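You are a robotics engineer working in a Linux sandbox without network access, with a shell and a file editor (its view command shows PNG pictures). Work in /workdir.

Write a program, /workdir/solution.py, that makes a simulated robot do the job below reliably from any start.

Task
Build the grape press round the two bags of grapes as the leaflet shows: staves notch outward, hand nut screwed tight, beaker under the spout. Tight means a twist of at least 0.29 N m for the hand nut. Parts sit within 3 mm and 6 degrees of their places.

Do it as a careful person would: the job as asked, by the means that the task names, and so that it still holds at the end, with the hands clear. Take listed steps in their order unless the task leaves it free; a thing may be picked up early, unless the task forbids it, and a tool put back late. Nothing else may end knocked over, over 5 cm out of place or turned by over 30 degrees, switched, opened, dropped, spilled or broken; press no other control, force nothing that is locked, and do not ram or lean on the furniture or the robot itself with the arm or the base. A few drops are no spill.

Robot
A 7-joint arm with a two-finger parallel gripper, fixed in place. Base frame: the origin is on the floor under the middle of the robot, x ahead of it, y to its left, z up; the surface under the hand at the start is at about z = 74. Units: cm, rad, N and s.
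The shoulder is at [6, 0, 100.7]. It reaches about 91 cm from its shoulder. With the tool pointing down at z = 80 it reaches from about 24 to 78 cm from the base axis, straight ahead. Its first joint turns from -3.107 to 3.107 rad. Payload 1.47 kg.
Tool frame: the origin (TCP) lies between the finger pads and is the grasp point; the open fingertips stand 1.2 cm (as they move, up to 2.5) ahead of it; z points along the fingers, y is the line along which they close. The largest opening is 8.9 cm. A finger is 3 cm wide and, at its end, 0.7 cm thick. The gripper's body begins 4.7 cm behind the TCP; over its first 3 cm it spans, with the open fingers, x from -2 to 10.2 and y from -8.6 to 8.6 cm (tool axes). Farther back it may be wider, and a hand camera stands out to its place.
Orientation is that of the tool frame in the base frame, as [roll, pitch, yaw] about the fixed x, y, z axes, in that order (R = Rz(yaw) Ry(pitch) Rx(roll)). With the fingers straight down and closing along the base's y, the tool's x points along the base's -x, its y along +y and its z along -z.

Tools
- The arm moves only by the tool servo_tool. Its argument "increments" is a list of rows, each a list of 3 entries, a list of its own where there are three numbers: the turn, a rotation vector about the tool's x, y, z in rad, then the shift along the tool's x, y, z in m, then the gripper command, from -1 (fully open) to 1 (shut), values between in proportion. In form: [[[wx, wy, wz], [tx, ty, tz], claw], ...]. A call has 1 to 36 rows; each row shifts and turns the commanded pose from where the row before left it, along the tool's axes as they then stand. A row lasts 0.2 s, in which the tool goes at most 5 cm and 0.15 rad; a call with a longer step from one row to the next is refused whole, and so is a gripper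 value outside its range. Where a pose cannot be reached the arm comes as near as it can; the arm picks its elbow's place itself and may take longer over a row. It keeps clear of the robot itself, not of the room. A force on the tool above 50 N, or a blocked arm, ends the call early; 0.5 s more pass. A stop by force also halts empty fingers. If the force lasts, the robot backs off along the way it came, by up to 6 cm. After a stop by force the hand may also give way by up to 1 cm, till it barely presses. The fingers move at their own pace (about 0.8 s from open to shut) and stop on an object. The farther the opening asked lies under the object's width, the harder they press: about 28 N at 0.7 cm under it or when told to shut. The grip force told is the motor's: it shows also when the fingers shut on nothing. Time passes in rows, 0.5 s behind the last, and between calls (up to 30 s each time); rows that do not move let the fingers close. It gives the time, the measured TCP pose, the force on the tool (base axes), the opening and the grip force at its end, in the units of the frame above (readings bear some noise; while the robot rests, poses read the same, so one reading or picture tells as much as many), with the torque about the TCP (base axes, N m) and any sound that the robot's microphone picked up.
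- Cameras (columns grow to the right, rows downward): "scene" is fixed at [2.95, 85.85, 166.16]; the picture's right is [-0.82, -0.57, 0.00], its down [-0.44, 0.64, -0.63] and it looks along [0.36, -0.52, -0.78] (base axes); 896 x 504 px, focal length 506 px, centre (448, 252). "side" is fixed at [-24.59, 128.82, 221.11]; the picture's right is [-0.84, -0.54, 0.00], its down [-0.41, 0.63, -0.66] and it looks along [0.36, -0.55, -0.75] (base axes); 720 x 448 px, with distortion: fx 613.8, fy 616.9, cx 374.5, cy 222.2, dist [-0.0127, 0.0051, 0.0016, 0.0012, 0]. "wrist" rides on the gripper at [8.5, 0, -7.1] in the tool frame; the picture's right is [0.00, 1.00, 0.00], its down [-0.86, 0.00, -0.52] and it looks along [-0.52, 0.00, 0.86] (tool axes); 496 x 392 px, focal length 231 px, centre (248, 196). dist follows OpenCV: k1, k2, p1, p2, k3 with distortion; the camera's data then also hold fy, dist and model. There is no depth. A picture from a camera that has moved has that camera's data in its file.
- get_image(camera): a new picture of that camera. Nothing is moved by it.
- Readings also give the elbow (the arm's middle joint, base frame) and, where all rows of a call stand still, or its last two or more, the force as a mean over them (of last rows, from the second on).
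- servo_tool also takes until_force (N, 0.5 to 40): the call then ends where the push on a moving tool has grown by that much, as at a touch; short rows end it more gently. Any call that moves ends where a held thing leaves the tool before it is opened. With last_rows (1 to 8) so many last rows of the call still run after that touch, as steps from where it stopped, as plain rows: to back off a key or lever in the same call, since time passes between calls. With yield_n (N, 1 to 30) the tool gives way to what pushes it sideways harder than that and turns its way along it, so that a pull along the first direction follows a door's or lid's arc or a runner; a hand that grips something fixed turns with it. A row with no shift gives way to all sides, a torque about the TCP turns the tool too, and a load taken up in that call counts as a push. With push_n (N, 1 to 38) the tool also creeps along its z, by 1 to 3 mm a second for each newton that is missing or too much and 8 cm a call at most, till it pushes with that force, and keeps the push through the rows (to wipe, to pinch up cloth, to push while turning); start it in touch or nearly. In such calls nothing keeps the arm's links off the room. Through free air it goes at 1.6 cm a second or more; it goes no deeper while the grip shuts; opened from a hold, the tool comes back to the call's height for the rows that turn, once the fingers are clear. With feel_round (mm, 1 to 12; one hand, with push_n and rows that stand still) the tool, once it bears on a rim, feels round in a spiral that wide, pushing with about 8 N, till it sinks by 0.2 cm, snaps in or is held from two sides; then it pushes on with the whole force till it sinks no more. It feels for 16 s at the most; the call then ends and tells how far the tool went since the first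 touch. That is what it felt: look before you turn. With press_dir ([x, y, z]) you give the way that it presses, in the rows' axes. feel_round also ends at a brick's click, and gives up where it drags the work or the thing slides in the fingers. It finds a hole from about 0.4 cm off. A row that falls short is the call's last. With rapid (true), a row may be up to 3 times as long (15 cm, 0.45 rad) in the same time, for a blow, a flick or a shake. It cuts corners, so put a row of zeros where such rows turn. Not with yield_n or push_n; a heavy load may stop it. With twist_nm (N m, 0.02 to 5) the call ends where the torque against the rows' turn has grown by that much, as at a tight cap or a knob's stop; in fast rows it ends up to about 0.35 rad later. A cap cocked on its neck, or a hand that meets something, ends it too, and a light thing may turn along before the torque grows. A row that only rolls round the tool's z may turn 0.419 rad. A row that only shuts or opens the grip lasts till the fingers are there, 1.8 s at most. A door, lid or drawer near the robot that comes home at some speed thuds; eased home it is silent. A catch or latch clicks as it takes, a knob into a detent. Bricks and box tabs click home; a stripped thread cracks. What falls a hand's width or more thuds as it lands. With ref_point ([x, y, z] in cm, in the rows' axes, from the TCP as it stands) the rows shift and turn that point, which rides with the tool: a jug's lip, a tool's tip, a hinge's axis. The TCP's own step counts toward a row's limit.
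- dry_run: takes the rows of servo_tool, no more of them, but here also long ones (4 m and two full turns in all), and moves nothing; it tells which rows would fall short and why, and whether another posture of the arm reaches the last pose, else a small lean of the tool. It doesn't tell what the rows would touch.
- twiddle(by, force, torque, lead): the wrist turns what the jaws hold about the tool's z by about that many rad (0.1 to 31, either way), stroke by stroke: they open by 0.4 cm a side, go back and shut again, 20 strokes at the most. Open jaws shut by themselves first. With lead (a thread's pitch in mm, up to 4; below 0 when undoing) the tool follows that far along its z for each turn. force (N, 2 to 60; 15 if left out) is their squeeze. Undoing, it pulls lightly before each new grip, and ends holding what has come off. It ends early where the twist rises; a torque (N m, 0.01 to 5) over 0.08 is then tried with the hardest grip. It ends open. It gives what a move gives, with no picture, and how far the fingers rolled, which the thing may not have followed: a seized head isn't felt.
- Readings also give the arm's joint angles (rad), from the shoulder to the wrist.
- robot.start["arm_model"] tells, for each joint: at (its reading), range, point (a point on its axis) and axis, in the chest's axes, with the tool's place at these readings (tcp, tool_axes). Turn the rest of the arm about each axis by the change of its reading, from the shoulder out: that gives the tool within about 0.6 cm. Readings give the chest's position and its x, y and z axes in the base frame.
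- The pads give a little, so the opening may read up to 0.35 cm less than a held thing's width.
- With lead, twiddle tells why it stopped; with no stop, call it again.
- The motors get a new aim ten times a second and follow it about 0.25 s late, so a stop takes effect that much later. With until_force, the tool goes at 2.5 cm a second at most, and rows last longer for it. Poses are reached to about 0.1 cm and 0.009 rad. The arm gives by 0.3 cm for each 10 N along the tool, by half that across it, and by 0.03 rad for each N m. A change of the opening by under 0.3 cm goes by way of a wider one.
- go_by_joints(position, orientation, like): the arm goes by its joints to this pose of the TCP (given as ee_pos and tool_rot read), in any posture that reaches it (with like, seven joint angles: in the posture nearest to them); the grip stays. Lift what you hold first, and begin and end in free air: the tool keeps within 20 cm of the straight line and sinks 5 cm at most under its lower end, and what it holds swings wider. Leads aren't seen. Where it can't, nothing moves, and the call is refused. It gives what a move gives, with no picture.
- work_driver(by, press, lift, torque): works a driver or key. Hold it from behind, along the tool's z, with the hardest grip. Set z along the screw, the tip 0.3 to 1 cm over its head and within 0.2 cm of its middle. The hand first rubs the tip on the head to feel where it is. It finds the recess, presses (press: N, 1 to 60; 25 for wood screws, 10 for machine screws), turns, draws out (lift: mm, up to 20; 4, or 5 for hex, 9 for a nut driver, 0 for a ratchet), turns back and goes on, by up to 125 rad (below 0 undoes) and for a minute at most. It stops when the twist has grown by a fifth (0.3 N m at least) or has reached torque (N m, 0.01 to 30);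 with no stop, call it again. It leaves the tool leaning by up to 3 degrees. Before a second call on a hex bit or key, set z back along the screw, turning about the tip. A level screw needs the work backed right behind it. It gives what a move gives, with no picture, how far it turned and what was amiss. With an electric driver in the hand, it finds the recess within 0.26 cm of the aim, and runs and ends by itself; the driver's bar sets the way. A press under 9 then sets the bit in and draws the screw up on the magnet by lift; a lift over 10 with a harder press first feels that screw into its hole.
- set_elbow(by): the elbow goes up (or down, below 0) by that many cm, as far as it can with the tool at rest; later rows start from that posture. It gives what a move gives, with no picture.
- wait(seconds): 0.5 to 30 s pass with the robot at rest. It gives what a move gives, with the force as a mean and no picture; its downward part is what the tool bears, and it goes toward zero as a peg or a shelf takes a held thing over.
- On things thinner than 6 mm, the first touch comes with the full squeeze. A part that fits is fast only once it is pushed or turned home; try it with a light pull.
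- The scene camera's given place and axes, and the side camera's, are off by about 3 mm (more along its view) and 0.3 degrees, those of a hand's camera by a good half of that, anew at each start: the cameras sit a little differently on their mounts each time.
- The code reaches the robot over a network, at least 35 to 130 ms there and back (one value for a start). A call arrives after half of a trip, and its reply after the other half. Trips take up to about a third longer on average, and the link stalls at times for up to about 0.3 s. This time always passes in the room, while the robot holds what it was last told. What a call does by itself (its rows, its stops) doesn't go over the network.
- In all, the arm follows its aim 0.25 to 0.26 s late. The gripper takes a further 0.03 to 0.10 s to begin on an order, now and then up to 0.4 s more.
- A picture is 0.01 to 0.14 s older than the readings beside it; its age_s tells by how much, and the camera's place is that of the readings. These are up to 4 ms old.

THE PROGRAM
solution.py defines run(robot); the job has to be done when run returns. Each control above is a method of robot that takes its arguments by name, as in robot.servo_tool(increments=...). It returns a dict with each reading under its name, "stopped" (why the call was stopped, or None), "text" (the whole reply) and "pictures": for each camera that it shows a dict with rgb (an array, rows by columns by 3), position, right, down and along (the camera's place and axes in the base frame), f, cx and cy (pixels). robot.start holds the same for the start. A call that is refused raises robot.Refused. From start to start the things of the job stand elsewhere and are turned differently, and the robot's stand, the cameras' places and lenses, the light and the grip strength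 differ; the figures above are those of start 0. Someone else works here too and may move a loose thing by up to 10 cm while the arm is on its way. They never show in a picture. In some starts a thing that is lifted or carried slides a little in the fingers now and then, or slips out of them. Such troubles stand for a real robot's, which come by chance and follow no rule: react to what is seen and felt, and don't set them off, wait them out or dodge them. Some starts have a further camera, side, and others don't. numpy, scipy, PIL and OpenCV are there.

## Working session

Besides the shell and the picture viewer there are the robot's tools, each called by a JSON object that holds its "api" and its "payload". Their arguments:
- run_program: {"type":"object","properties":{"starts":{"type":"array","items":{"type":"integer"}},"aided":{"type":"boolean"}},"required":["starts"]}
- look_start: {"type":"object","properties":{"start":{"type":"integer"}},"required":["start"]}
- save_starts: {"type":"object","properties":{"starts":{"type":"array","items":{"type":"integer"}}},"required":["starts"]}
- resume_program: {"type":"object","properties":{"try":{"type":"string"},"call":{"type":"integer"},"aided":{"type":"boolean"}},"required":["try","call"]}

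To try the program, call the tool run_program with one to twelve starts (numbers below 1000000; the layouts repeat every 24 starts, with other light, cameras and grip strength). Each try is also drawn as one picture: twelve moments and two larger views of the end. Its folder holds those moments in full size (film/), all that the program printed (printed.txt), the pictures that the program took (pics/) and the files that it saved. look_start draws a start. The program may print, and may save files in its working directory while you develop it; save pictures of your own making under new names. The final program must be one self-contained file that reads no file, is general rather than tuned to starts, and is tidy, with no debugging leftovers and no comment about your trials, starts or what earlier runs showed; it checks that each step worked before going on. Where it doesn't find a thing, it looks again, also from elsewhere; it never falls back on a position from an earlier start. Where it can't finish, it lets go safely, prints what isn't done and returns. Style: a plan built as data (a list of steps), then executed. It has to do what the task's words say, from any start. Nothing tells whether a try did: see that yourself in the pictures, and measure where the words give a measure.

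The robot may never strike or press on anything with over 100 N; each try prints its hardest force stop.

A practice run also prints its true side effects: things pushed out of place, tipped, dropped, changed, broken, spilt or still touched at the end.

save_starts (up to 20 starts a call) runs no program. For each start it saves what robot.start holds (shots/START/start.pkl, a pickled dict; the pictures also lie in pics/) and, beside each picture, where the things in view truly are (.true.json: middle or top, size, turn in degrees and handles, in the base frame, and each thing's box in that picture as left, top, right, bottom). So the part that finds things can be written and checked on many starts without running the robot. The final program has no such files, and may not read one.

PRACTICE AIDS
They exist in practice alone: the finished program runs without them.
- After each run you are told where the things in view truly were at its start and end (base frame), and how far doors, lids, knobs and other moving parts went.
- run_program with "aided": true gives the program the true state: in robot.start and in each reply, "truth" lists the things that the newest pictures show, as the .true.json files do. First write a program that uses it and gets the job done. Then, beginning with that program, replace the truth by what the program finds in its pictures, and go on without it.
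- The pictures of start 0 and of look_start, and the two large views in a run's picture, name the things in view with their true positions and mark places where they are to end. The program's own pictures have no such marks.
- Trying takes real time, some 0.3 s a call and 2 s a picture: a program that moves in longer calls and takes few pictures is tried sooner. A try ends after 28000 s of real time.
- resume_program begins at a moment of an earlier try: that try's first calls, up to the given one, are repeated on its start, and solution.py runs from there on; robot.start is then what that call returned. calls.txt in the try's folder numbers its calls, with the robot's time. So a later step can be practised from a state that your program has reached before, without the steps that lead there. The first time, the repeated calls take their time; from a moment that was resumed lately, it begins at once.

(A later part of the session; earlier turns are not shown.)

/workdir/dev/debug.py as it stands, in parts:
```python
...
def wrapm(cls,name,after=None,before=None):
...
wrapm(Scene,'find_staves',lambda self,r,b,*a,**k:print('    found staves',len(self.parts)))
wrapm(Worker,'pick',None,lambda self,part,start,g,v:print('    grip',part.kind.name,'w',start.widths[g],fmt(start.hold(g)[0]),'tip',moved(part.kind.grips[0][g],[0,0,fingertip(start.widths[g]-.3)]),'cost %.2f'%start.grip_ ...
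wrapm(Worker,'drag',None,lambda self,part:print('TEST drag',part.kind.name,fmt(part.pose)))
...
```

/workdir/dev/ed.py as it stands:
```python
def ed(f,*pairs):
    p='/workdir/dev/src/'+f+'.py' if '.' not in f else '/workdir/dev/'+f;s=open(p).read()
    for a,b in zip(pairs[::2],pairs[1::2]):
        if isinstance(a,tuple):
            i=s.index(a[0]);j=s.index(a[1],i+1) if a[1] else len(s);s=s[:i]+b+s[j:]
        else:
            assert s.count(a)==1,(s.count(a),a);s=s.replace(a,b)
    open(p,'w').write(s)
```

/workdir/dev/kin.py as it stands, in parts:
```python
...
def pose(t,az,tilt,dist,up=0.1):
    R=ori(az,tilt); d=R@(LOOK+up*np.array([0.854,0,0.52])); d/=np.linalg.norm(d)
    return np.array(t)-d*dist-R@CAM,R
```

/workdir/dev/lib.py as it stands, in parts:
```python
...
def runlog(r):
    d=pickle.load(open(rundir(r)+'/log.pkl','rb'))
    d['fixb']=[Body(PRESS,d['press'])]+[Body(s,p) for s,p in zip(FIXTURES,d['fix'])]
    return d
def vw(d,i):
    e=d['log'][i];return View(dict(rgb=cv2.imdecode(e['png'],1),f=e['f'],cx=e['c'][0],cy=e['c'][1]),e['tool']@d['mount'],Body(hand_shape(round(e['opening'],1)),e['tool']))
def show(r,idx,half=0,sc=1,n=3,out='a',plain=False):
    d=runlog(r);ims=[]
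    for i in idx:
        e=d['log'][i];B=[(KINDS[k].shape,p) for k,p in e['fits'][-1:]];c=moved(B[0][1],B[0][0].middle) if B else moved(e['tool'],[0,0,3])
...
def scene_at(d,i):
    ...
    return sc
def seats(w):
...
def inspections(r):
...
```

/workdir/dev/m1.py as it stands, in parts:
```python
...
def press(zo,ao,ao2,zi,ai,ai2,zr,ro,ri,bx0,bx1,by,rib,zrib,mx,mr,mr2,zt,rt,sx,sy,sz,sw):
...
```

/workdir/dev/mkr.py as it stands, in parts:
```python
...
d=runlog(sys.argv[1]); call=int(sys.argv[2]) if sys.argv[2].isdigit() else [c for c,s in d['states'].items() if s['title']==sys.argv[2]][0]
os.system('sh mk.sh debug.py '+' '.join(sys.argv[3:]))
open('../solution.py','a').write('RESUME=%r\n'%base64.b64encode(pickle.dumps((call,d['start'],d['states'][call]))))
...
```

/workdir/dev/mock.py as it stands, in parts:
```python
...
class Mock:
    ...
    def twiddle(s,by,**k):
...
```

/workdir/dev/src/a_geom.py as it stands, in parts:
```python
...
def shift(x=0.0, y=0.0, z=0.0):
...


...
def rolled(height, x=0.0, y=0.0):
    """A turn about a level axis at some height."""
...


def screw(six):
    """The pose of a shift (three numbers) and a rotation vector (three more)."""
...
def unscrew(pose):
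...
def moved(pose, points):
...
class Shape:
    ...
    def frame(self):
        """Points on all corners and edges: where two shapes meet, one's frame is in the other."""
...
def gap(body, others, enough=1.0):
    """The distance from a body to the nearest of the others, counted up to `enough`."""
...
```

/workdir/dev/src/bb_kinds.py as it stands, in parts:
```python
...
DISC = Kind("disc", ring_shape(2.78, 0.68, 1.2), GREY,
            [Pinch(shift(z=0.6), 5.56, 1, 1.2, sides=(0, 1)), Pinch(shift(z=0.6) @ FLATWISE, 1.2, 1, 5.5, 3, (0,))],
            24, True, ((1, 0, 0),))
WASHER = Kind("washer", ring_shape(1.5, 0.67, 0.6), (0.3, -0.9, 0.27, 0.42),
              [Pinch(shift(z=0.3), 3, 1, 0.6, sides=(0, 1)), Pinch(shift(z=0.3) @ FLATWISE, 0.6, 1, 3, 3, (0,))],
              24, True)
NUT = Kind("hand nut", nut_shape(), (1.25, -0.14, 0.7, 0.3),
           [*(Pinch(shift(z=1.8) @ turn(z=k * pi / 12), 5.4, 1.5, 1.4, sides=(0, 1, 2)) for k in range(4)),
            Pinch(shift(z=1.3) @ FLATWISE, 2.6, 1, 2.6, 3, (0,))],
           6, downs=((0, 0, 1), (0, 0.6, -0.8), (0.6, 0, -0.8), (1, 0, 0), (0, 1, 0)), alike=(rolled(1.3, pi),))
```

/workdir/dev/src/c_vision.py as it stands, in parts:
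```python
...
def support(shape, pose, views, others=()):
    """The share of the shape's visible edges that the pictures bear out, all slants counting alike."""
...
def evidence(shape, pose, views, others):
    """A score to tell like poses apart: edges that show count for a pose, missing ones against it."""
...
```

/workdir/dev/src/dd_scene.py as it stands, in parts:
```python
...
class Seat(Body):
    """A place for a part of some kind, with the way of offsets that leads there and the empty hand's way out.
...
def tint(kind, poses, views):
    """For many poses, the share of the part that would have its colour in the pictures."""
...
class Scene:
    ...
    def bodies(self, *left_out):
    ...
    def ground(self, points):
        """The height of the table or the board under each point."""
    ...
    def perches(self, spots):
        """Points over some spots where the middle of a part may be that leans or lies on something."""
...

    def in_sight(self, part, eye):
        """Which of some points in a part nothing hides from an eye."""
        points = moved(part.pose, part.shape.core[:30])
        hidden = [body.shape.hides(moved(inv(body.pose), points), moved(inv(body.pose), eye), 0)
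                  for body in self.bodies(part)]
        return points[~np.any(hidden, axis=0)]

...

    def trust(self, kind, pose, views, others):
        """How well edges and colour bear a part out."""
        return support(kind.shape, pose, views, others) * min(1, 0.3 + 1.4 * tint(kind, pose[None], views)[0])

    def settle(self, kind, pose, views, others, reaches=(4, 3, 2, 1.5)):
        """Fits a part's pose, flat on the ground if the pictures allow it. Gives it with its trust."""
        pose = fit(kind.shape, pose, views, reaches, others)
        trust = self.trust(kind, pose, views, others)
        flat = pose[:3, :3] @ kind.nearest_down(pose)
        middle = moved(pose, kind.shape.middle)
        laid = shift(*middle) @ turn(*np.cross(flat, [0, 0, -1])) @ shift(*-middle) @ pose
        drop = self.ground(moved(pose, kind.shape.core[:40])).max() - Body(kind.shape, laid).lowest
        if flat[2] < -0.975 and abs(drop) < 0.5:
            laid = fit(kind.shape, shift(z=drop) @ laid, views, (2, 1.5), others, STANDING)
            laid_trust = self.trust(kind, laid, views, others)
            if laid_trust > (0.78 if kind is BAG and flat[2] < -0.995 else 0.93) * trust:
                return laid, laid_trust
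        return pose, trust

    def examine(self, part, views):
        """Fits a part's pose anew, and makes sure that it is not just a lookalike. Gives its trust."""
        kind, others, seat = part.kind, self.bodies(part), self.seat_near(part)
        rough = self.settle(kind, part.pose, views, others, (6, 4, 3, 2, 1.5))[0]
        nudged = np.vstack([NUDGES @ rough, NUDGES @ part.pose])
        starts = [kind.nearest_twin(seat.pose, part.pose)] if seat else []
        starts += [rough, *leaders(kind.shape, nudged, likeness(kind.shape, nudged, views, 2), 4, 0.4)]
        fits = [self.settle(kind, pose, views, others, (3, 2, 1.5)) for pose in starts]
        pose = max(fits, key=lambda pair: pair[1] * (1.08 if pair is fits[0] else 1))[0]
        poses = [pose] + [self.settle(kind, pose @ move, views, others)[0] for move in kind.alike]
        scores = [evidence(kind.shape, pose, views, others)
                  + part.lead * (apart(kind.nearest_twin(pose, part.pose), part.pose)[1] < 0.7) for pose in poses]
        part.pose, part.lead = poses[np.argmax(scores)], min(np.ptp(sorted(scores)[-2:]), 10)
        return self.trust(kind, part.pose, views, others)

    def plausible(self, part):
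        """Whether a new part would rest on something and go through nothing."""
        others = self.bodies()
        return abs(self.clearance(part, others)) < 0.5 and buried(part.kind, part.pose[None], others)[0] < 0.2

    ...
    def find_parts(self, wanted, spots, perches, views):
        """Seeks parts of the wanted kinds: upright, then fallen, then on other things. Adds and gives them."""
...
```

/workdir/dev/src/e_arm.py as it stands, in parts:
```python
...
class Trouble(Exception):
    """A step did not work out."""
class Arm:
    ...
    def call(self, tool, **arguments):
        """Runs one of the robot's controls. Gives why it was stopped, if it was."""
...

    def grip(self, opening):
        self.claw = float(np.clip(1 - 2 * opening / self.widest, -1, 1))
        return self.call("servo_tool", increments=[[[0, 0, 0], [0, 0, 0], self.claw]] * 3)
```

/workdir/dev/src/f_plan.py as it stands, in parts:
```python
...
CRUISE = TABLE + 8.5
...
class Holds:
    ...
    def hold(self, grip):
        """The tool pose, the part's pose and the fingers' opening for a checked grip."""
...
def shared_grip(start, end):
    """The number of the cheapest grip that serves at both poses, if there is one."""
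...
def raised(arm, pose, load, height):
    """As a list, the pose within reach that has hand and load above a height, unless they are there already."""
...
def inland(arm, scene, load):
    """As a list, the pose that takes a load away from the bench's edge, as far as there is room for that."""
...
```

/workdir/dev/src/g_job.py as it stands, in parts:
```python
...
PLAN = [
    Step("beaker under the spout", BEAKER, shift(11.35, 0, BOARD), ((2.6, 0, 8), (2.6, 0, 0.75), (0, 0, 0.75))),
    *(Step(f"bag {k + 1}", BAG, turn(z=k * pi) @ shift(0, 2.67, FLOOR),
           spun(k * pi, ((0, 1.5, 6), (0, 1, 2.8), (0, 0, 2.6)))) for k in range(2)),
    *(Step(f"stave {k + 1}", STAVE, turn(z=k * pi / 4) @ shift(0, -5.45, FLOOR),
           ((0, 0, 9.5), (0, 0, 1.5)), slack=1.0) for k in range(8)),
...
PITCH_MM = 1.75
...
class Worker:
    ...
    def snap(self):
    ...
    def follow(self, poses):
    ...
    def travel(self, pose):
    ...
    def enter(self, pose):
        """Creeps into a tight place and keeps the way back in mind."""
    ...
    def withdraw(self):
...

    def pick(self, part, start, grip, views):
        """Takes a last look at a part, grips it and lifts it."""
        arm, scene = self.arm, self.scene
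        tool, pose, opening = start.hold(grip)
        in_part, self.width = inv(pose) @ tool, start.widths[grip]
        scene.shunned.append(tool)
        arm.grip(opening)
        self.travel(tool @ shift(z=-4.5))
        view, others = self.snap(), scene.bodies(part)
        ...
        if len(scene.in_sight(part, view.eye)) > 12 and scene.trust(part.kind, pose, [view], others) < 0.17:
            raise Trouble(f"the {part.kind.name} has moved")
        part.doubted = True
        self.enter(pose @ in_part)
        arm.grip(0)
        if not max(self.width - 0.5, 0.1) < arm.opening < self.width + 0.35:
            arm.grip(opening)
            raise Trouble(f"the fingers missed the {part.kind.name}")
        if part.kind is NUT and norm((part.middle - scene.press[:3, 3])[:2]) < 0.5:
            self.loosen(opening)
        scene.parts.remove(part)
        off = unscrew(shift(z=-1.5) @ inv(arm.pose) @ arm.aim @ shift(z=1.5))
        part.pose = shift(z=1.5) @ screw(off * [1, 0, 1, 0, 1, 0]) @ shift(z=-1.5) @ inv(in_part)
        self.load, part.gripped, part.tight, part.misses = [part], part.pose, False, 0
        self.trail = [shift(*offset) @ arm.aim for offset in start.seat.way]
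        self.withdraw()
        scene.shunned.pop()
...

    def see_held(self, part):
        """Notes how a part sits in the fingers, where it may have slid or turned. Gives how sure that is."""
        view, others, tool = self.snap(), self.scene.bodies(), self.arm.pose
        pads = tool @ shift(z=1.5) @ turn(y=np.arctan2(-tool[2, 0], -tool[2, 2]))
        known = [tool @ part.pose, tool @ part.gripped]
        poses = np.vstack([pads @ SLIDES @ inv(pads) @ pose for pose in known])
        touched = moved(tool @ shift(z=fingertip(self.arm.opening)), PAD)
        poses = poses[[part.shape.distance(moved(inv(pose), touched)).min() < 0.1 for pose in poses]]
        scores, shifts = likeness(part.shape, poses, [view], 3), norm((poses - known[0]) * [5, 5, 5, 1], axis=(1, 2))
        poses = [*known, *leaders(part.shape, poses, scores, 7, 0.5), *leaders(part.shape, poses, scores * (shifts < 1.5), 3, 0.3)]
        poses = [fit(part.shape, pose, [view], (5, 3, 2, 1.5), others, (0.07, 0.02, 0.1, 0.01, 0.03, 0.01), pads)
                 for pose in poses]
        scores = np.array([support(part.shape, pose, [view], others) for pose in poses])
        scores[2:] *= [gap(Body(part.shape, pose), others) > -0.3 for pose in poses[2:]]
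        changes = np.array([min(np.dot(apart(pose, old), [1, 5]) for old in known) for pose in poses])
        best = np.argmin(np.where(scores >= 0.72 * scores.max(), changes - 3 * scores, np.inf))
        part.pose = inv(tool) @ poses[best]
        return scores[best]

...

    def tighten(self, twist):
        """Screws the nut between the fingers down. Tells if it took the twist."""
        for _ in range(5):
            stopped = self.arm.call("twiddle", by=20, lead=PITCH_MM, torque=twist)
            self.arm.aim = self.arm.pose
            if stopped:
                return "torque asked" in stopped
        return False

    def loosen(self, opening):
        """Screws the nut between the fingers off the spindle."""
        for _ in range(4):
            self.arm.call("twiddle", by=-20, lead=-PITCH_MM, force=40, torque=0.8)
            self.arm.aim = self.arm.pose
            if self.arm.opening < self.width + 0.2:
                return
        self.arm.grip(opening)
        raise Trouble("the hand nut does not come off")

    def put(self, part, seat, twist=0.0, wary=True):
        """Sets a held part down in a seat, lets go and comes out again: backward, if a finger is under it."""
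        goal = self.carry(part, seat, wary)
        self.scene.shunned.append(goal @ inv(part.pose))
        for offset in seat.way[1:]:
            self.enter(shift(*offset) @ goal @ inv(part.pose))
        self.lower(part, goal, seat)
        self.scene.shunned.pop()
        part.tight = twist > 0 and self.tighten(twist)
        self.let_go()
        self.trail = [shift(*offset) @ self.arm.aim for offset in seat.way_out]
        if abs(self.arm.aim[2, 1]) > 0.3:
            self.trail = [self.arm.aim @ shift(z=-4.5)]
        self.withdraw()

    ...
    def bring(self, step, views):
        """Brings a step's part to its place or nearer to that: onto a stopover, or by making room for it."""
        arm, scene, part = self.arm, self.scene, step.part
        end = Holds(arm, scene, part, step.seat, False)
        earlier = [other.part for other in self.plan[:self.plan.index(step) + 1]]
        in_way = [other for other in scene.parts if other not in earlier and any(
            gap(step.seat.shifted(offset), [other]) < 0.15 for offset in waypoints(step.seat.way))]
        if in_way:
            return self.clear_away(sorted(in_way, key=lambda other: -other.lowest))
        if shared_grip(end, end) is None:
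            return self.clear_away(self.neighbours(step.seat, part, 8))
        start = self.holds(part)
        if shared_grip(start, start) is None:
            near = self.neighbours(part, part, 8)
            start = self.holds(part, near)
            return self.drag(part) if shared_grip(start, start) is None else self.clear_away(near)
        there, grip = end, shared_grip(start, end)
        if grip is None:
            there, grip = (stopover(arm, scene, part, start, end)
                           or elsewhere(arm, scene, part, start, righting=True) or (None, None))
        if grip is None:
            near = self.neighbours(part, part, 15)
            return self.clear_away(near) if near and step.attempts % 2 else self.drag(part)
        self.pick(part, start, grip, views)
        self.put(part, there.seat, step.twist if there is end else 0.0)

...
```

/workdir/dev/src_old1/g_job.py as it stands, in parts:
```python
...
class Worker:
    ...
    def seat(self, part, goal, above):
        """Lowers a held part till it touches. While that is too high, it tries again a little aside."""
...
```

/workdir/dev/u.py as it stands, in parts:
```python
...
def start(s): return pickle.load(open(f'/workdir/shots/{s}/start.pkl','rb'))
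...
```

```bash
cd /workdir/dev; export OMP_NUM_THREADS=1; python -c "
from lib import *
show('027_start77',[240,241,261,262,263,264,266,269,270,275,276,272],half=60,sc=3,n=4)"
```

```text
(no output)
```

View /workdir/v/a.png

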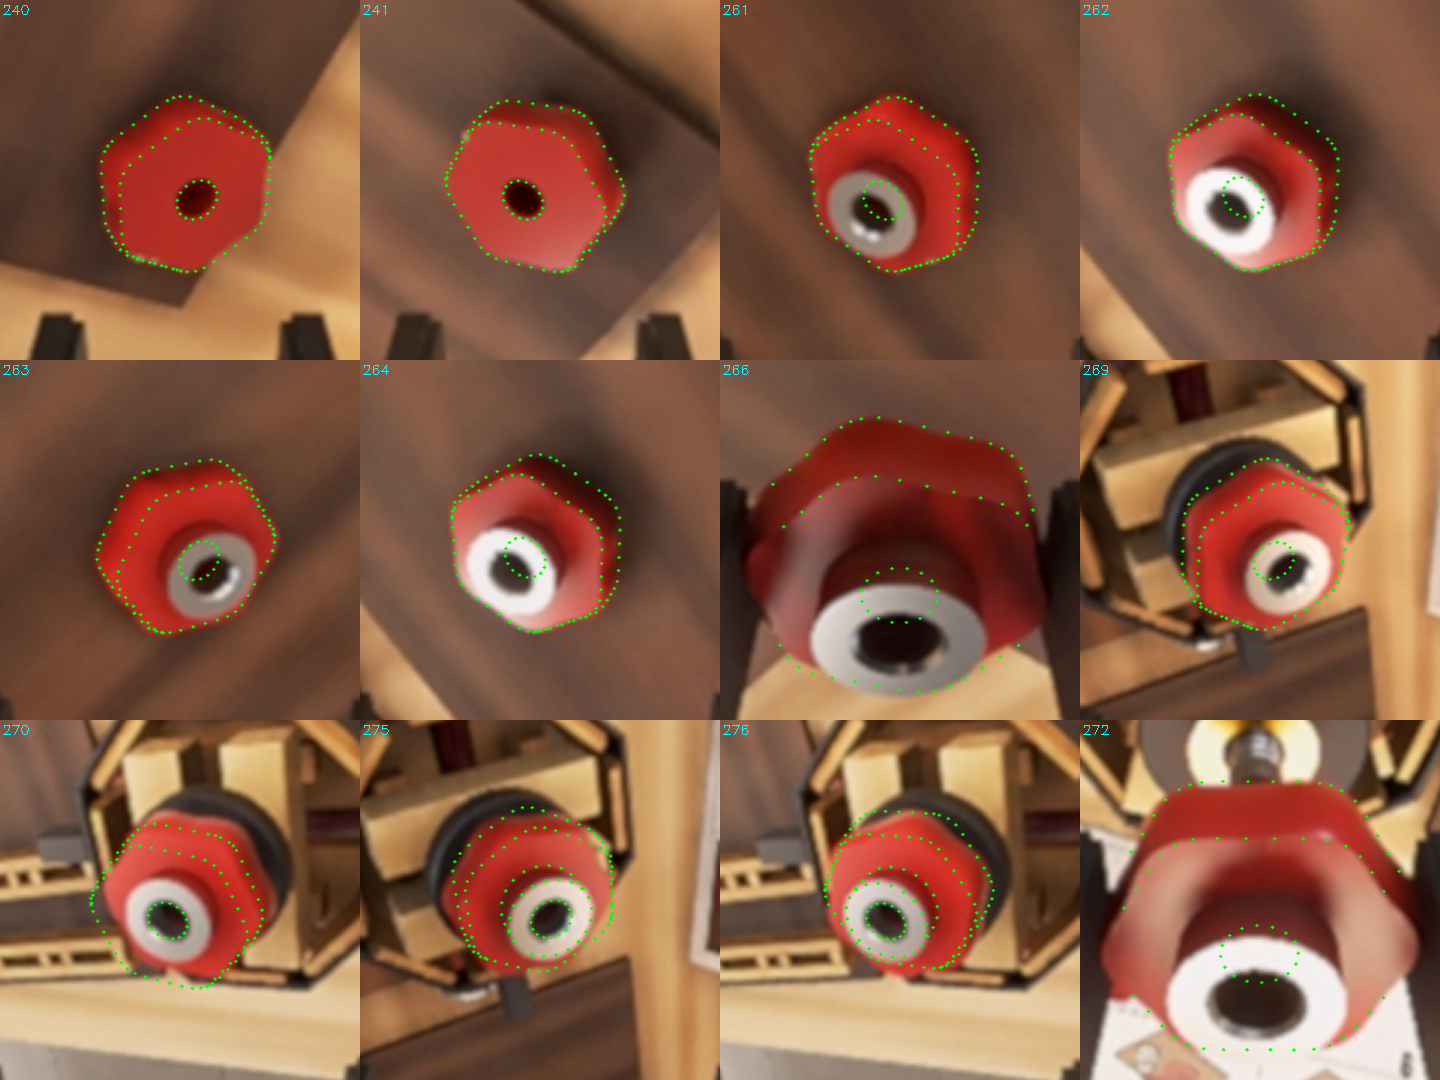

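```bash
cd /workdir/dev; export OMP_NUM_THREADS=1 OPENBLAS_NUM_THREADS=1; python - <<'EOF'
from ed import ed
ed('bb_kinds','''           6, downs=((0, 0, 1), (0, 0.6, -0.8), (0.6, 0, -0.8), (1, 0, 0), (0, 1, 0)), alike=(rolled(1.3, pi),))''',
'''           6, downs=((0, 0, 1), (0, 0.6, -0.8), (0.6, 0, -0.8), (1, 0, 0), (0, 1, 0)),
           alike=(rolled(1.3, pi), rolled(1.8, pi)))''')
ed('dd_scene',('    def trust(','    def settle('),'''    def sunk(self, kind, pose):
        """Whether a part would be deep in the table or a board."""
        corners = moved(pose, kind.shape.corners)
        return corners[:, 2].min() < self.ground(corners).min() - 0.6

    def trust(self, kind, pose, views, others):
        """How well edges and colour bear a part out."""
        colour = min(1, 0.3 + 1.4 * tint(kind, pose[None], views)[0])
        return support(kind.shape, pose, views, others) * colour * (0.4 if self.sunk(kind, pose) else 1)

''','''        others = self.bodies()
        return abs(self.clearance''','''        if self.on_spindle(part):
            return gap(part, self.parts) > -0.5
        others = self.bodies()
        return abs(self.clearance''','''    def in_sight(''','''    def on_spindle(self, part):
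        return part.kind in (DISC, WASHER, NUT) and norm((part.middle - self.press[:3, 3])[:2]) < 0.5

    def in_sight(''',
'''        scores = [evidence(kind.shape, pose, views, others)
''','''        scores = [evidence(kind.shape, pose, views, others) - 30 * self.sunk(kind, pose)
''')
ed('g_job','''part.kind is NUT and norm((part.middle - scene.press[:3, 3])[:2]) < 0.5''','''part.kind is NUT and scene.on_spindle(part)''')
EOF
cat > t31.py <<'EOF'
from lib import *
np.set_printoptions(precision=2,suppress=True,linewidth=200)
for r in sys.argv[1:]:
  for d,i,sc,tp,P in inspections(r):
    if tp.kind is NUT:
        views=[vw(d,i-1),vw(d,i)];others=sc.bodies(tp)
        poses=[P]+[sc.settle(NUT,P@m,views,others)[0] for m in NUT.alike]
        print(r,i,[(moved(inv(sc.press),moved(p,NUT.shape.middle)).round(2).tolist(),round(float(p[2,2]),2),round(float(evidence(NUT.shape,p,views,others)),1),round(float(sc.trust(NUT,p,views,others)),2)) for p in poses])
d=runlog('027_start77')
for a,b in ((255,261),(277,283)):
    sc=scene_at(d,b-1);views=[vw(d,i) for i in range(a,b)];place=d['log'][a]['lost'][0][1]
    spots=sc.spots();off=norm((spots-place)[:,:2],axis=1)
    for s in PLAN: sc.seats.append(Seat(s.kind,sc.press@s.place,s.way))
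    for p in sc.find_parts([NUT],spots[off<24],sc.perches(spots[off<15]),views): print(moved(inv(sc.press),p.middle),p.pose[2,2],sc.trust(NUT,p.pose,views,sc.bodies(p)))
EOF
python t31.py 027_start77 027_start70 027_start75
```

```text
027_start77 241 [([41.22, -12.77, 2.4], 1.0, 53.3, 0.73), ([41.58, -12.86, 2.4], -1.0, -32.8, 0.25), ([41.21, -12.77, 3.31], -1.0, 24.0, 0.5)]
027_start77 250 [([39.3, -11.87, 2.4], 1.0, 59.1, 0.77), ([39.58, -11.95, 2.4], -1.0, -42.9, 0.2), ([39.31, -11.88, 3.36], -1.0, 26.4, 0.51)]
027_start77 252 [([39.32, -11.89, 2.4], 1.0, 56.9, 0.75), ([39.42, -11.94, 2.28], -0.99, -42.2, 0.19), ([39.33, -11.88, 3.39], -1.0, 24.2, 0.5)]
027_start77 262 [([27.59, -2.68, 1.38], 1.0, 45.4, 0.28), ([27.49, -2.73, 1.28], -1.0, -17.7, 0.12), ([27.62, -2.66, 2.38], -1.0, 74.8, 0.74)]
027_start77 264 [([27.56, -2.68, 1.31], 1.0, 42.6, 0.27), ([27.44, -2.78, 1.25], -0.99, -17.8, 0.12), ([27.58, -2.67, 2.3], -1.0, 73.3, 0.73)]
027_start77 270 [([-0.28, -0.15, 20.24], 1.0, 10.7, 0.46), ([-0.22, -0.14, 20.12], -1.0, 12.9, 0.45), ([-0.17, -0.09, 21.2], -1.0, 27.7, 0.48)]
027_start77 276 [([0.01, 0.17, 20.74], -1.0, 21.1, 0.45), ([0.05, 0.24, 20.76], 0.99, -8.7, 0.34), ([-0.11, 0.29, 19.61], 0.99, -1.5, 0.38)]
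027_start70 158 [([38.03, -21.31, 1.77], 0.76, 59.7, 0.8), ([38.01, -21.27, 1.78], -0.74, -28.6, 0.09), ([38.08, -21.95, 2.53], -0.76, 22.7, 0.52)]
027_start70 164 [([-0.0, 0.02, 21.02], 1.0, 67.9, 0.83), ([0.0, 0.06, 20.97], -1.0, -24.8, 0.28), ([-0.0, 0.02, 22.03], -1.0, 31.1, 0.54)]
027_start70 170 [([0.0, 0.04, 20.79], 1.0, 65.5, 0.81), ([0.05, 0.05, 20.71], -1.0, -30.8, 0.25), ([-0.0, 0.03, 21.79], -1.0, 28.1, 0.52)]
027_start75 179 [([31.53, -18.73, 1.7], 0.78, 50.1, 0.74), ([31.52, -18.68, 1.73], -0.75, -31.4, 0.09), ([31.51, -19.35, 2.47], -0.78, 10.1, 0.45)]
027_start75 185 [([0.93, 0.48, 22.84], 1.0, -8.8, 0.33), ([0.73, 0.32, 22.79], -0.98, -22.1, 0.29), ([0.87, 0.36, 23.78], -1.0, -32.5, 0.24)]
027_start75 188 [([0.04, -0.04, 21.63], 1.0, 67.5, 0.83), ([-0.05, -0.14, 21.64], -1.0, -26.4, 0.27), ([0.03, -0.03, 22.64], -1.0, 27.7, 0.52)]
027_start75 194 [([0.01, -0.01, 20.82], 1.0, 66.8, 0.81), ([-0.01, -0.03, 20.73], -1.0, -26.8, 0.27), ([0.01, 0.01, 21.82], -1.0, 28.1, 0.52)]
[27.6  -2.66  2.4 ] -0.9999999999986002 0.7177566751377896Traceback (most recent call last):
  File "/workdir/dev/t31.py", line 11, in <module>
    sc=scene_at(d,b-1);views=[vw(d,i) for i in range(a,b)];place=d['log'][a]['lost'][0][1]
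                                                                 ~~~~~~~~~~~~~~~~~~~^^^
IndexError: list index out of range
```

```bash
cd /workdir/dev; for s in 70 75; do awk '/^== hand nut \/1 /,0' ../runs/027_start$s/printed.txt | grep -v "go_by\|PIC" | cut -c1-260| sed -E 's/ +/ /g' | head -52; done
```

```text
== hand nut /1 (call 562, cpu 117)
 examine hand nut: [37.96 -20.48 0.77] u52,-643 y150.2 trust 0.80 lead 10 moved [0.15 0.02] each [0.8 0.78]
 grip hand nut w 5.4 [38.09 -22.28 3.53] u-20,425v y97.9 tip [-0.18 -0.05 1.09] cost 0.74 way [[0.0, 0.0, 4.0]]
 #567 servo3 t893 T[39.83 -25.63 12.70] u-86,373v y8.5 F[0.3 1.1 0.5] o7.09 
 #571 servo10 u6 t899 T[38.03 -22.32 3.53] u-19,425v y97.9 F[-0.1 0.5 0.8] o7.09 
 #572 servo3 t901 T[38.08 -22.29 3.54] u-20,425v y98.2 F[ 0.1 -0.1 0.2] o5.1 
 #573 servo8 u14 t903 L[37.99 -20.43 4.71] u53,-642 y79.5 F[ 0. -0.7 -2.1] o5.1 
 held: change [-0.113, 0.013, 0.061, 0.001, 0.001, -0.001] 0.8332135380205734 [38.04 -12.68 9.20] u52,-639 y79.5
 put hand nut [0.00 -0.00 19.50] u-0,0 y0.0
 held: change [-0.012, -0.002, 0.026, 0.004, 0.001, -0.001] 0.8426426731839204 [-0.03 0.01 23.24] u5,4 y120.0
 #581 servo3 u6 t913 L[0.13 0.03 22.14] u-3,3 y119.9 F[-0.4 -0.4 -0.8] o5.1 
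 held: change [-0.03, 0.002, 0.027, 0.002, 0.001, -0.0] 0.8491567359251017 [0.16 0.01 22.12] u-2,4 y119.8
 #583 servo1 u10 t914 L[0.02 0.01 22.12] u-2,2 y120.0 F[ 1.4 -0.4 -0.4] o5.1 
 #584 servo23 u8 t918 L[0.11 -0.06 20.42] u-1,0 y119.9 F[-0.5 0.5 0.5] o5.1 STOP stopped in row 15: touch 
 #585 twidd b20 l1.75 t0.42 t986 L[0.62 -0.54 20.08] u-360,349 y-61.9 F[ 0.4 -0.4 -0.5] o6.48 {'fingers rolled': 18.85, 'strokes': 7}
 #586 twidd b20 l1.75 t0.42 t1038 L[-0.37 0.13 21.72] u0,9 y120.0 F[-0.1 0.2 0.9] o0.0 STOP the grip shut on nothing {'fingers rolled': 9.425, 'strokes': 4}
 #587 servo3 t1040 T[-0.73 0.61 25.07] u187,-186v y134.9 F[ 0.3 -0.2 -0.5] o5.65 
 #588 servo8 u14 t1042 T[-0.72 0.68 29.00] u187,-186v y134.9 F[-0.1 0.6 -0.9] o5.65 
== hand nut /2 (call 588, cpu 120)
 examine hand nut: [-0.00 0.04 19.72] u0,-9 y112.1 trust 0.83 lead 10 moved [2.04 0.14] each [0.79 0.85]
 grip hand nut w 5.4 [-0.00 0.01 22.22] u-0,9v y97.1 tip [0. 0. 0.25] cost 0.72 way [[-0.0, -0.0, 3.8], [-0.0, -0.0, 2.7]]
 #593 servo3 t1047 T[4.30 -0.55 33.79] u-361,117v y67.1 F[-0.5 -0.4 -0.4] o7.01 
 #596 servo9 u6 t1051 T[0.01 -0.08 22.09] u1,3v y97.0 F[ 0. -0.5 0.3] o7.01 
 #597 servo3 t1053 T[0.02 -0.11 22.11] u0,12v y97.0 F[-1.1 0.1 -0.1] o5.07 
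 #598 twidd b-20 l-1.75 f40 t0.8 t1121 T[-0.01 0.05 22.69] u-1,-3v y-92.8 F[0.7 0.2 0.2] o6.44 {'fingers rolled': -15.533, 'strokes': 6}
 #599 twidd b-20 l-1.75 f40 t0.8 t1194 T[-0.08 0.01 23.52] u2,13v y-93.1 F[-1. -0.2 -1. ] o5.09 STOP it has come off its thread and is still held {'fingers rolled': -15.708, 'strokes': 6}
 #600 servo6 u14 t1196 L[-0.06 0.04 23.82] u-2,-12 y-138.2 F[-0.4 1. -1. ] o5.09 
 #601 servo3 u14 t1197 L[0.06 0.10 24.92] u-2,-12 y-138.1 F[-0.9 0.2 -1.3] o5.09 
 held: change [-0.026, 0.01, 0.041, 0.003, 0.02, 0.001] 0.8746340050890458 [0.05 0.11 24.88] u-4,8 y-138.2
 put hand nut [0.00 -0.00 19.50] u-0,0 y0.0
 held: change [-0.018, 0.004, 0.011, 0.001, -0.005, -0.0] 0.8588421973073495 [0.01 0.03 23.27] u-1,4 y60.1
 #605 servo3 u6 t1202 L[0.02 0.03 22.22] u-1,4 y60.2 F[-0.9 -0.3 -1. ] o5.09 
 held: change [0.007, 0.0, -0.008, 0.001, 0.0, -0.0] 0.8145981033197978 [0.02 0.04 22.23] u-0,4 y60.2
 #607 servo1 u10 t1203 L[0.02 0.04 22.22] u-0,4 y60.2 F[ 0.6 -0.6 -1.5] o5.09 
 #608 servo23 u8 t1206 L[0.02 -0.05 20.49] u-0,4 y60.2 F[-1.6 -0.1 -0.2] o5.09 STOP stopped in row 13: touch 
 #609 twidd b20 l1.75 t0.42 t1269 L[-0.05 0.04 19.99] u-16,15 y-90.4 F[ 0.4 -0.3 0. ] o6.42 {'fingers rolled': 18.326, 'strokes': 7}
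 #610 twidd b20 l1.75 t0.42 t1330 L[-0.03 0.01 19.62] u-16,13 y-90.2 F[0.4 0.9 0.1] o6.42 {'fingers rolled': 15.708, 'strokes': 6}
 #611 twidd b20 l1.75 t0.42 t1363 L[0.04 -0.04 19.53] u4,7 y80.9 F[-0.1 0.2 0.5] o6.42 STOP the twist at the wrist rose to the torque asked for {'fingers rolled': 4.084, 'strokes': 4}
 #612 servo3 t1364 T[-0.00 0.01 22.08] u8,-17v y125.9 F[0.1 0.1 0. ] o6.8 
 #613 servo8 u14 t1366 T[0.04 0.10 26.06] u8,-17v y125.9 F[-0.8 0.2 0.9] o6.8 
== hand nut /3 (call 613, cpu 122)
 examine hand nut: [0.01 0.05 19.49] u-6,-7 y80.3 trust 0.81 lead 10 moved [0.1 0.02] each [0.78 0.83]
 #618 servo1 u15 t1371 T[4.71 -0.78 31.60] u-363,121v y67.1 F[0.2 0.6 0.8] o6.77 
The press is built and the hand nut is tight.
cpu 123 
== hand nut /1 (call 646, cpu 128)
 examine hand nut: [31.57 -17.91 0.68] u-25,-629 y-146.4 trust 0.74 lead 10 moved [0.14 0.08] each [0.69 0.77]
 grip hand nut w 5.4 [31.54 -19.23 3.42] u-12,158v y85.9 tip [-0.31 -0.31 1. ] cost 0.73 way [[0.0, 0.0, 4.0]]
 #651 servo3 t1055 T[34.44 -22.24 12.55] u-223,313v y30.2 F[ 0.8 0.2 -0.7] o6.97 
 #655 servo10 u6 t1060 T[31.64 -19.24 3.46] u-55,161v y83.1 F[0. 0.3 0.1] o6.97 
 #656 servo3 t1062 T[31.64 -19.27 3.46] u-53,160v y82.6 F[-0.4 0.1 -0.2] o5.13 
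 #657 servo8 u14 t1064 L[31.65 -17.92 4.66] u-18,-629 y30.0 F[-0.4 0.1 -1.6] o5.13 
 held: change [-0.027, -0.001, 0.009, -0.002, -0.021, 0.0] 0.5961054782988906 [31.59 -12.93 9.32] u-17,-612 y30.5
 put hand nut [0.00 0.00 19.50] u-0,-0 y-0.0
 held: change [-0.008, 0.003, 0.02, -0.004, 0.002, 0.002] 0.7040630065047538 [-0.08 -0.07 23.22] u-2,5 y0.2
 #664 servo3 u6 t1072 L[-0.03 -0.01 22.23] u-2,2 y0.3 F[-0.4 0.7 -1.4] o5.13 
 held: change [-0.018, 0.002, 0.013, -0.003, 0.0, 0.001] 0.7359502238953173 [-0.04 -0.03 22.22] u-5,4 y0.3
 #666 servo1 u10 t1073 L[-0.01 -0.02 22.18] u-0,-1 y0.0 F[-1.1 0. -0.5] o5.13 
 #667 servo23 u8 t1076 L[-0.09 -0.07 20.53] u-2,3 y0.1 F[-0.7 0.8 0.7] o5.13 STOP stopped in row 12: touch 
 #668 twidd b20 l1.75 t0.42 t1141 L[1.18 1.10 22.67] u-1,-4 y-0.2 F[0.1 0.2 0.3] o0.01 STOP the grip shut on nothing {'fingers rolled': 6.929, 'strokes': 7}
 #669 servo3 t1142 T[1.73 1.61 25.70] u-348,-331v y45.1 F[-1.2 0.4 -0.3] o5.7 
 #670 servo9 u14 t1145 T[1.76 1.61 29.64] u-348,-331v y45.0 F[ 0. 0.2 -0.5] o5.7 
== hand nut /2 (call 670, cpu 132)
 examine hand nut: [0.96 0.60 21.54] u-17,-94 y11.4 trust 0.33 lead 10 moved [1.25 0.22] each [0.12 0.55]
 grip hand nut w 5.4 [0.91 0.37 24.04] u17,94v y86.5 tip [0. 0. 0.25] cost 0.72 way [[0.0, 0.0, 4.0]]
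 #675 servo3 t1152 T[5.72 0.04 34.73] u-363,110v y68.2 F[-0.5 0.9 0.8] o6.97 
 !! Trouble the hand nut has moved
hand nut: the hand nut has moved
== hand nut /3 (call 677, cpu 133)
 examine hand nut: [0.06 -0.06 20.33] u-12,14 y15.3 trust 0.83 lead 10 moved [1.65 0.13] each [0.83 0.81]
 grip hand nut w 5.4 [0.03 -0.02 22.84] u12,-14v y150.3 tip [0. 0. 0.25] cost 0.72 way [[-0.0, -0.0, 3.8], [-0.0, -0.0, 2.7]]
 #682 servo3 t1159 T[5.47 -0.53 33.60] u-366,110v y68.6 F[-0.3 -0.3 0.4] o6.97 
 #685 servo10 u6 t1164 T[0.08 0.06 22.80] u0,-4v y150.3 F[ 0.1 0. -0.4] o6.97 
 #686 servo3 t1166 T[0.07 -0.02 22.90] u0,0v y150.3 F[ 0.4 -0.3 0.7] o5.08 
 #687 twidd b-20 l-1.75 f40 t0.8 t1216 T[0.02 -0.02 23.61] u-3,-4v y-89.8 F[-0.5 0.2 -1.6] o5.08 STOP it has come off its thread and is still held {'fingers rolled': -11.519, 'strokes': 5}
 #688 servo6 u14 t1218 L[0.02 -0.05 23.85] u3,4 y-104.8 F[ 0.2 -0.5 -0.9] o5.08 
 #689 servo3 u14 t1219 L[0.01 -0.02 24.91] u3,4 y-104.8 F[ 0.4 -1.2 -1.5] o5.08 
 held: change [-0.025, 0.003, 0.135, 0.004, -0.003, 0.001] 0.8414211537434074 [0.01 0.01 24.78] u-0,1 y-104.8
 put hand nut [0.00 0.00 19.50] u-0,-0 y-0.0
 held: change [0.01, 0.002, -0.011, 0.0, -0.0, -0.0] 0.8219705952655709 [-0.02 0.03 23.30] u-3,4 y120.3
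 #693 servo3 u6 t1225 L[0.03 0.03 22.29] u3,-3 y119.8 F[ 0.1 0. -1. ] o5.08 
 held: change [-0.015, -0.001, 0.012, 0.002, 0.001, -0.001] 0.8065338542678835 [0.03 0.02 22.28] u5,-2 y119.8
 #695 servo1 u10 t1226 L[0.02 0.01 22.18] u4,-0 y119.8 F[ 0. -0.7 -0.6] o5.08 
 #696 servo23 u8 t1230 L[0.02 -0.01 20.55] u5,1 y119.9 F[0.7 0.9 0.7] o5.08 STOP stopped in row 16: touch 
 #697 twidd b20 l1.75 t0.42 t1293 L[0.00 -0.03 20.05] u-0,4 y-60.6 F[0.3 0. 0.6] o6.43 {'fingers rolled': 18.85, 'strokes': 7}
 #698 twidd b20 l1.75 t0.42 t1355 L[-0.07 0.11 19.76] u1,3 y-60.7 F[-0.3 -0.8 0.3] o6.43 {'fingers rolled': 15.708, 'strokes': 6}
 #699 twidd b20 l1.75 t0.42 t1388 L[0.03 -0.02 19.61] u-5,22 y139.8 F[ 0.3 0.8 -0.1] o6.43 STOP the twist at the wrist rose to the torque asked for {'fingers rolled': 3.63, 'strokes': 4}
 #700 servo3 t1389 T[-0.01 0.04 22.26] u6,-16v y154.8 F[-0.6 0. -1. ] o6.76 
 #701 servo8 u14 t1391 T[-0.00 -0.02 26.33] u4,-15v y154.8 F[ 0.4 -0.2 0.7] o6.76 
== hand nut /4 (call 701, cpu 135)
 examine hand nut: [0.01 -0.03 19.52] u-1,13 y139.9 trust 0.81 lead 10 moved [0.09 0.01] each [0.81 0.8 ]
 #706 servo1 u15 t1396 T[4.61 -0.88 31.68] u-368,100v y69.7 F[-0.7 -0.1 0.5] o6.76 
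The press is built and the hand nut is tight.
cpu 136 
```

```bash
cd /workdir/dev; export OMP_NUM_THREADS=1 OPENBLAS_NUM_THREADS=1; python - <<'EOF'
from ed import ed
ed('g_job',('    def pick(','    def see_held('),'''    def seize(self, part, start, grip, views):
        """Takes a last look at a part and grips it. Gives its pose in the tool frame."""
        arm, scene = self.arm, self.scene
        tool, pose, opening = start.hold(grip)
        in_part, self.width = inv(pose) @ tool, start.widths[grip]
        scene.shunned.append(tool)
        arm.grip(opening)
        self.travel(tool @ shift(z=-4.5))
        view, others = self.snap(), scene.bodies(part)
        pose, _ = scene.settle(part.kind, pose, views + [view], others, (2, 1.5))
        part.misses += 1
        if len(scene.in_sight(part, view.eye)) > 12 and scene.trust(part.kind, pose, [view], others) < 0.17:
            raise Trouble(f"the {part.kind.name} has moved")
        part.doubted = True
        self.enter(pose @ in_part)
        arm.grip(0)
        if not max(self.width - 0.5, 0.1) < arm.opening < self.width + 0.35:
            arm.grip(opening)
            raise Trouble(f"the fingers missed the {part.kind.name}")
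        off = unscrew(shift(z=-1.5) @ inv(arm.pose) @ arm.aim @ shift(z=1.5))
        return shift(z=1.5) @ screw(off * [1, 0, 1, 0, 1, 0]) @ shift(z=-1.5) @ inv(in_part)

    def pick(self, part, start, grip, views):
        """Grips a part and lifts it."""
        arm, scene = self.arm, self.scene
        part.gripped = self.seize(part, start, grip, views)
        if part.kind is NUT and scene.on_spindle(part):
            self.loosen()
        scene.parts.remove(part)
        self.load, part.pose, part.tight, part.misses = [part], part.gripped, False, 0
        self.trail = [shift(*offset) @ arm.aim for offset in start.seat.way]
        self.withdraw()
        scene.shunned.pop()
        self.follow(inland(arm, scene, self.load))
        for above in raised(arm, arm.aim, self.load, CRUISE):
            self.travel(above)
        self.see_held(part)

''',('    def tighten(','    def put('),'''    def tighten(self, twist):
        """Screws the nut between the fingers down, if the hand is in line with the spindle. Tells if it is tight."""
        if self.arm.pose[2, 2] > -0.997 or norm((self.arm.pose - self.scene.press)[:2, 3]) > 0.3:
            return False
        for _ in range(5):
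            stopped = self.arm.twiddle(by=20, lead=PITCH_MM, torque=twist)
            if stopped:
                return "torque asked" in stopped
        return False

    def loosen(self):
        """Screws the nut between the fingers off the spindle."""
        for _ in range(4):
            self.arm.twiddle(by=-20, lead=-PITCH_MM, force=40, torque=0.8)
            if self.arm.opening < self.width + 0.2:
                return
        self.arm.grip(self.width + 1.2)
        raise Trouble("the hand nut does not come off")

    def screw_down(self, nut, start, twist, views):
        """Grips the nut where it sits on the spindle and tightens it."""
        self.seize(nut, start, shared_grip(start, start), views)
        nut.tight = self.tighten(twist)
        self.arm.grip(self.width + 1.2)
        self.withdraw()

''','''        there, grip = end, shared_grip(start, end)
''','''        if step.twist and scene.on_spindle(part) and part.pose[2, 2] > 0.95 and not part.tight:
            return self.screw_down(part, start, step.twist, views)
        there, grip = end, shared_grip(start, end)
''')
ed('e_arm','''    def grip(self, opening):''','''    def twiddle(self, **arguments):
        stopped = self.call("twiddle", **arguments)
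        self.aim = self.pose
        return stopped

    def grip(self, opening):''')
ed('debug.py',"wrapm(Worker,'pick',","wrapm(Worker,'seize',")
EOF
grep -h -B1 -m1 "twidd" ../runs/02[567]*/printed.txt | grep servo | cut -c1-100 | head -30;  grep -h "grip hand nut" ../runs/02[567]*/printed.txt | cut -c1-120; cat drop.py
```

```text
  #635 servo23 u8 t1044 L[0.04 -0.01 20.50] u1,2 y120.0 F[0.3 0.1 0.9] o5.28 STOP stopped in row 15:
  #658 servo23 u8 t1091 L[0.02 -0.04 20.51] u3,2 y119.7 F[0.  1.1 0.2] o5.12 STOP stopped in row 15:
  #648 servo23 u8 t1055 L[0.02 -0.04 20.47] u-1,-6 y60.0 F[-2.8  2.   0.3] o5.1 STOP stopped in row 
  #658 servo23 u8 t1060 L[0.02 -0.01 20.55] u-2,2 y60.1 F[0.1 0.9 0. ] o5.09 STOP stopped in row 13:
  #617 servo23 u8 t1033 L[0.00 0.03 20.59] u1,-3 y60.2 F[-0.3 -1.4  0.5] o5.27 STOP stopped in row 1
  #612 servo23 u8 t999 L[-0.02 0.00 20.56] u2,-4 y60.0 F[0.8 0.3 1.1] o5.1 STOP stopped in row 16: t
  #582 servo23 u8 t910 L[-0.02 -0.05 20.55] u1,4 y59.9 F[-0.3  0.2 -0.3] o5.08 STOP stopped in row 1
  #926 servo23 u8 t1470 L[-0.05 -0.15 20.57] u-6,2 y120.2 F[-3.6 -0.7  0.6] o5.13 STOP stopped in ro
  #657 servo23 u8 t1048 L[0.02 0.01 20.54] u-3,3 y60.3 F[-1.1  0.   0. ] o5.09 STOP stopped in row 1
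  #580 servo23 u8 t949 L[0.01 -0.02 20.53] u-0,1 y120.0 F[-1.   0.2 -0.2] o5.28 STOP stopped in row 
  #722 servo23 u8 t1114 L[-0.00 -0.00 20.56] u-1,-2 y60.1 F[ 0.6  0.3 -1.5] o5.28 STOP stopped in ro
  #618 servo23 u8 t978 L[0.04 -0.02 20.49] u-2,0 y59.9 F[-1.2 -0.5  0.4] o5.11 STOP stopped in row 1
  #900 servo23 u8 t1505 L[0.04 -0.03 20.50] u-0,2 y60.0 F[-0.4 -0.4 -0.8] o5.13 STOP stopped in row 
  #584 servo23 u8 t918 L[0.11 -0.06 20.42] u-1,0 y119.9 F[-0.5  0.5  0.5] o5.1 STOP stopped in row 1
  #584 servo23 u8 t924 L[0.01 -0.05 20.54] u-2,1 y60.1 F[ 0.5 -1.1 -0.3] o5.1 STOP stopped in row 16
  #602 servo23 u8 t974 L[0.01 0.03 20.49] u2,-2 y119.9 F[-2.5 -2.5 -1.2] o5.23 STOP stopped in row 1
  #587 servo23 u8 t956 L[0.04 -0.05 20.49] u-1,2 y119.9 F[ 0.5 -0.1  0.5] o5.06 STOP stopped in row 
  #648 servo23 u8 t1015 L[0.05 -0.09 20.51] u-2,2 y60.0 F[ 0.4 -0.8 -0.3] o5.11 STOP stopped in row 
  #667 servo23 u8 t1076 L[-0.09 -0.07 20.53] u-2,3 y0.1 F[-0.7  0.8  0.7] o5.13 STOP stopped in row 
  #621 servo23 u8 t965 L[0.00 -0.01 20.55] u1,6 y60.1 F[ 1.3 -0.1 -0.2] o5.1 STOP stopped in row 16:
  #930 servo23 u8 t1445 L[0.02 -0.05 18.73] u0,1 y59.9 F[ 1.1  0.2 -1.2] o5.14  
    grip hand nut w 5.4 [47.07 -6.26 2.50] u-35,2v y-0.3 tip [0.   0.   0.25] cost 0.72 way [[0.0, 0.0, 4.0]]
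    grip hand nut w 5.4 [41.48 14.17 3.48] u-27,-69v y76.0 tip [0.  0.  1.3] cost 0.85 way [[0.0, 0.0, 4.0]]
    grip hand nut w 5.4 [8.37 -20.48 2.35] u-1,-4v y73.3 tip [0.   0.   0.25] cost 0.72 way [[0.0, 0.0, 4.0]]
    grip hand nut w 5.4 [48.74 -17.61 2.51] u0,-0v y-0.4 tip [0.   0.   0.25] cost 0.72 way [[0.0, 0.0, 4.0]]
    grip hand nut w 5.4 [48.77 3.04 2.52] u0,-0v y41.5 tip [0.   0.   0.25] cost 0.72 way [[0.0, 0.0, 4.0]]
    grip hand nut w 5.4 [50.98 -9.35 2.52] u0,0v y66.4 tip [0.   0.   0.25] cost 0.72 way [[0.0, 0.0, 4.0]]
    grip hand nut w 5.4 [50.54 -15.69 2.38] u-5,1v y26.9 tip [0.   0.   0.25] cost 0.72 way [[0.0, 0.0, 4.0]]
    grip hand nut w 5.4 [40.81 8.11 3.60] u0,0v y64.0 tip [0.   0.   0.25] cost 0.72 way [[0.0, 0.0, 4.0]]
    grip hand nut w 5.4 [40.74 8.00 4.05] u0,0v y124.2 tip [0.  0.  0.7] cost 0.72 way [[0.0, 0.0, 4.0]]
    grip hand nut w 5.4 [6.97 -18.28 2.51] u-0,-0v y137.4 tip [0.   0.   0.25] cost 0.72 way [[0.0, 0.0, 4.0]]
    grip hand nut w 5.4 [36.67 2.33 3.62] u0,0v y65.2 tip [0.   0.   0.25] cost 0.72 way [[0.0, 0.0, 4.0]]
    grip hand nut w 5.4 [27.19 -20.15 2.52] u0,-0v y95.6 tip [0.   0.   0.25] cost 0.72 way [[0.0, 0.0, 4.0]]
    grip hand nut w 5.4 [9.74 -20.75 2.36] u8,-1v y117.2 tip [0.   0.   0.25] cost 0.72 way [[0.0, 0.0, 4.0]]
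    grip hand nut w 5.4 [32.99 -19.67 3.56] u0,0v y70.0 tip [0.  0.  1.3] cost 0.85 way [[0.0, 0.0, 4.0]]
    grip hand nut w 5.4 [38.09 -22.28 3.53] u-20,425v y97.9 tip [-0.18 -0.05  1.09] cost 0.74 way [[0.0, 0.0, 4.0]]
    grip hand nut w 5.4 [-0.00 0.01 22.22] u-0,9v y97.1 tip [0.   0.   0.25] cost 0.72 way [[-0.0, -0.0, 3.8], [-0.0, -0
    grip hand nut w 5.4 [35.31 -9.78 3.61] u-0,0v y78.4 tip [0.   0.   0.25] cost 0.72 way [[0.0, 0.0, 4.0]]
    grip hand nut w 5.4 [37.32 6.61 3.62] u0,-0v y83.9 tip [0.   0.   0.25] cost 0.72 way [[0.0, 0.0, 4.0]]
    grip hand nut w 5.4 [15.15 -15.44 2.52] u0,-0v y155.9 tip [0.   0.   0.25] cost 0.72 way [[0.0, 0.0, 4.0]]
    grip hand nut w 5.4 [30.32 -20.58 3.52] u10,475v y96.4 tip [-0.13 -0.13  1.09] cost 0.73 way [[0.0, 0.0, 4.0]]
    grip hand nut w 5.4 [31.54 -19.23 3.42] u-12,158v y85.9 tip [-0.31 -0.31  1.  ] cost 0.73 way [[0.0, 0.0, 4.0]]
    grip hand nut w 5.4 [0.91 0.37 24.04] u17,94v y86.5 tip [0.   0.   0.25] cost 0.72 way [[0.0, 0.0, 4.0]]
    grip hand nut w 5.4 [0.03 -0.02 22.84] u12,-14v y150.3 tip [0.   0.   0.25] cost 0.72 way [[-0.0, -0.0, 3.8], [-0.0,
    grip hand nut w 5.4 [31.81 -14.24 3.61] u0,-0v y44.3 tip [0.   0.   0.25] cost 0.72 way [[0.0, 0.0, 4.0]]
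    grip hand nut w 5.4 [41.22 -12.77 3.60] u-0,-0v y75.5 tip [0.   0.   0.25] cost 0.72 way [[0.0, 0.0, 4.0]]
    grip hand nut w 5.4 [39.32 -11.89 3.61] u-0,-0v y57.0 tip [0.   0.   0.25] cost 0.72 way [[0.0, 0.0, 4.0]]
    grip hand nut w 5.4 [27.64 -2.64 3.57] u-35,-21v y38.7 tip [0.  0.  1.3] cost 0.85 way [[0.0, 0.0, 4.0]]
    grip hand nut w 5.4 [-0.22 -0.20 21.45] u-50,43v y135.7 tip [0.   0.   0.25] cost 0.72 way [[-0.0, 0.0, 3.8], [-0.0,
    grip hand nut w 5.4 [0.38 0.62 21.84] u-273,-326v y56.6 tip [-0.45  0.    2.21] cost 0.88 way [[-0.0, 0.0, 3.8], [-0

# ---- harness: let parts go on purpose, to practise the recovery
RNG=[None]; PLANNED=[None]; DROPPED=set(); CUR=[None]; RATE={'stave':.3}; SPAN=[0,1.15]
wrapm(Worker,'attempt',None,lambda self,step:CUR.__setitem__(0,step.title))
def _carry(self,part,seat,*a):
    if RNG[0] is None: RNG[0]=np.random.default_rng(int(abs(self.mount[0,3])*1e6))
    r=RNG[0]
    if CUR[0] not in DROPPED and r.random()<RATE.get(part.kind.name,.5):
        tool=None
        h=Holds(self.arm,self.scene,part,seat,False,self.width)
        if shared_grip(h,h) is None: return
        poses=route(self.arm,self.scene,shift(*seat.way[0])@h.hold(0)[0],self.load)
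        if not poses: return
        DROPPED.add(CUR[0])
        J=np.vstack([self.arm.joints,self.arm.solve(poses)[0]]);P=self.arm.forward(J)[0];L=np.r_[0,np.cumsum(norm(np.diff(P[:,:3,3],axis=0),axis=1)+.1)]
        u=min(r.uniform(*SPAN),1)*L[-1];k=min(np.searchsorted(L,u),len(L)-1)
        self.follow(poses[:k-1]+[self.arm.forward((J[k-1]+(J[k]-J[k-1])*(u-L[k-1])/(L[k]-L[k-1]))[None])[0][0]])
        print('TEST drop',part.kind.name,fmt(self.arm.pose@part.pose))
        self.arm.grip(self.width+.4);self.arm.grip(self.width+.4);self.arm.grip(0);self.expect(None)
    DROPPED.add(CUR[0])
wrapm(Worker,'carry',None,_carry)
```

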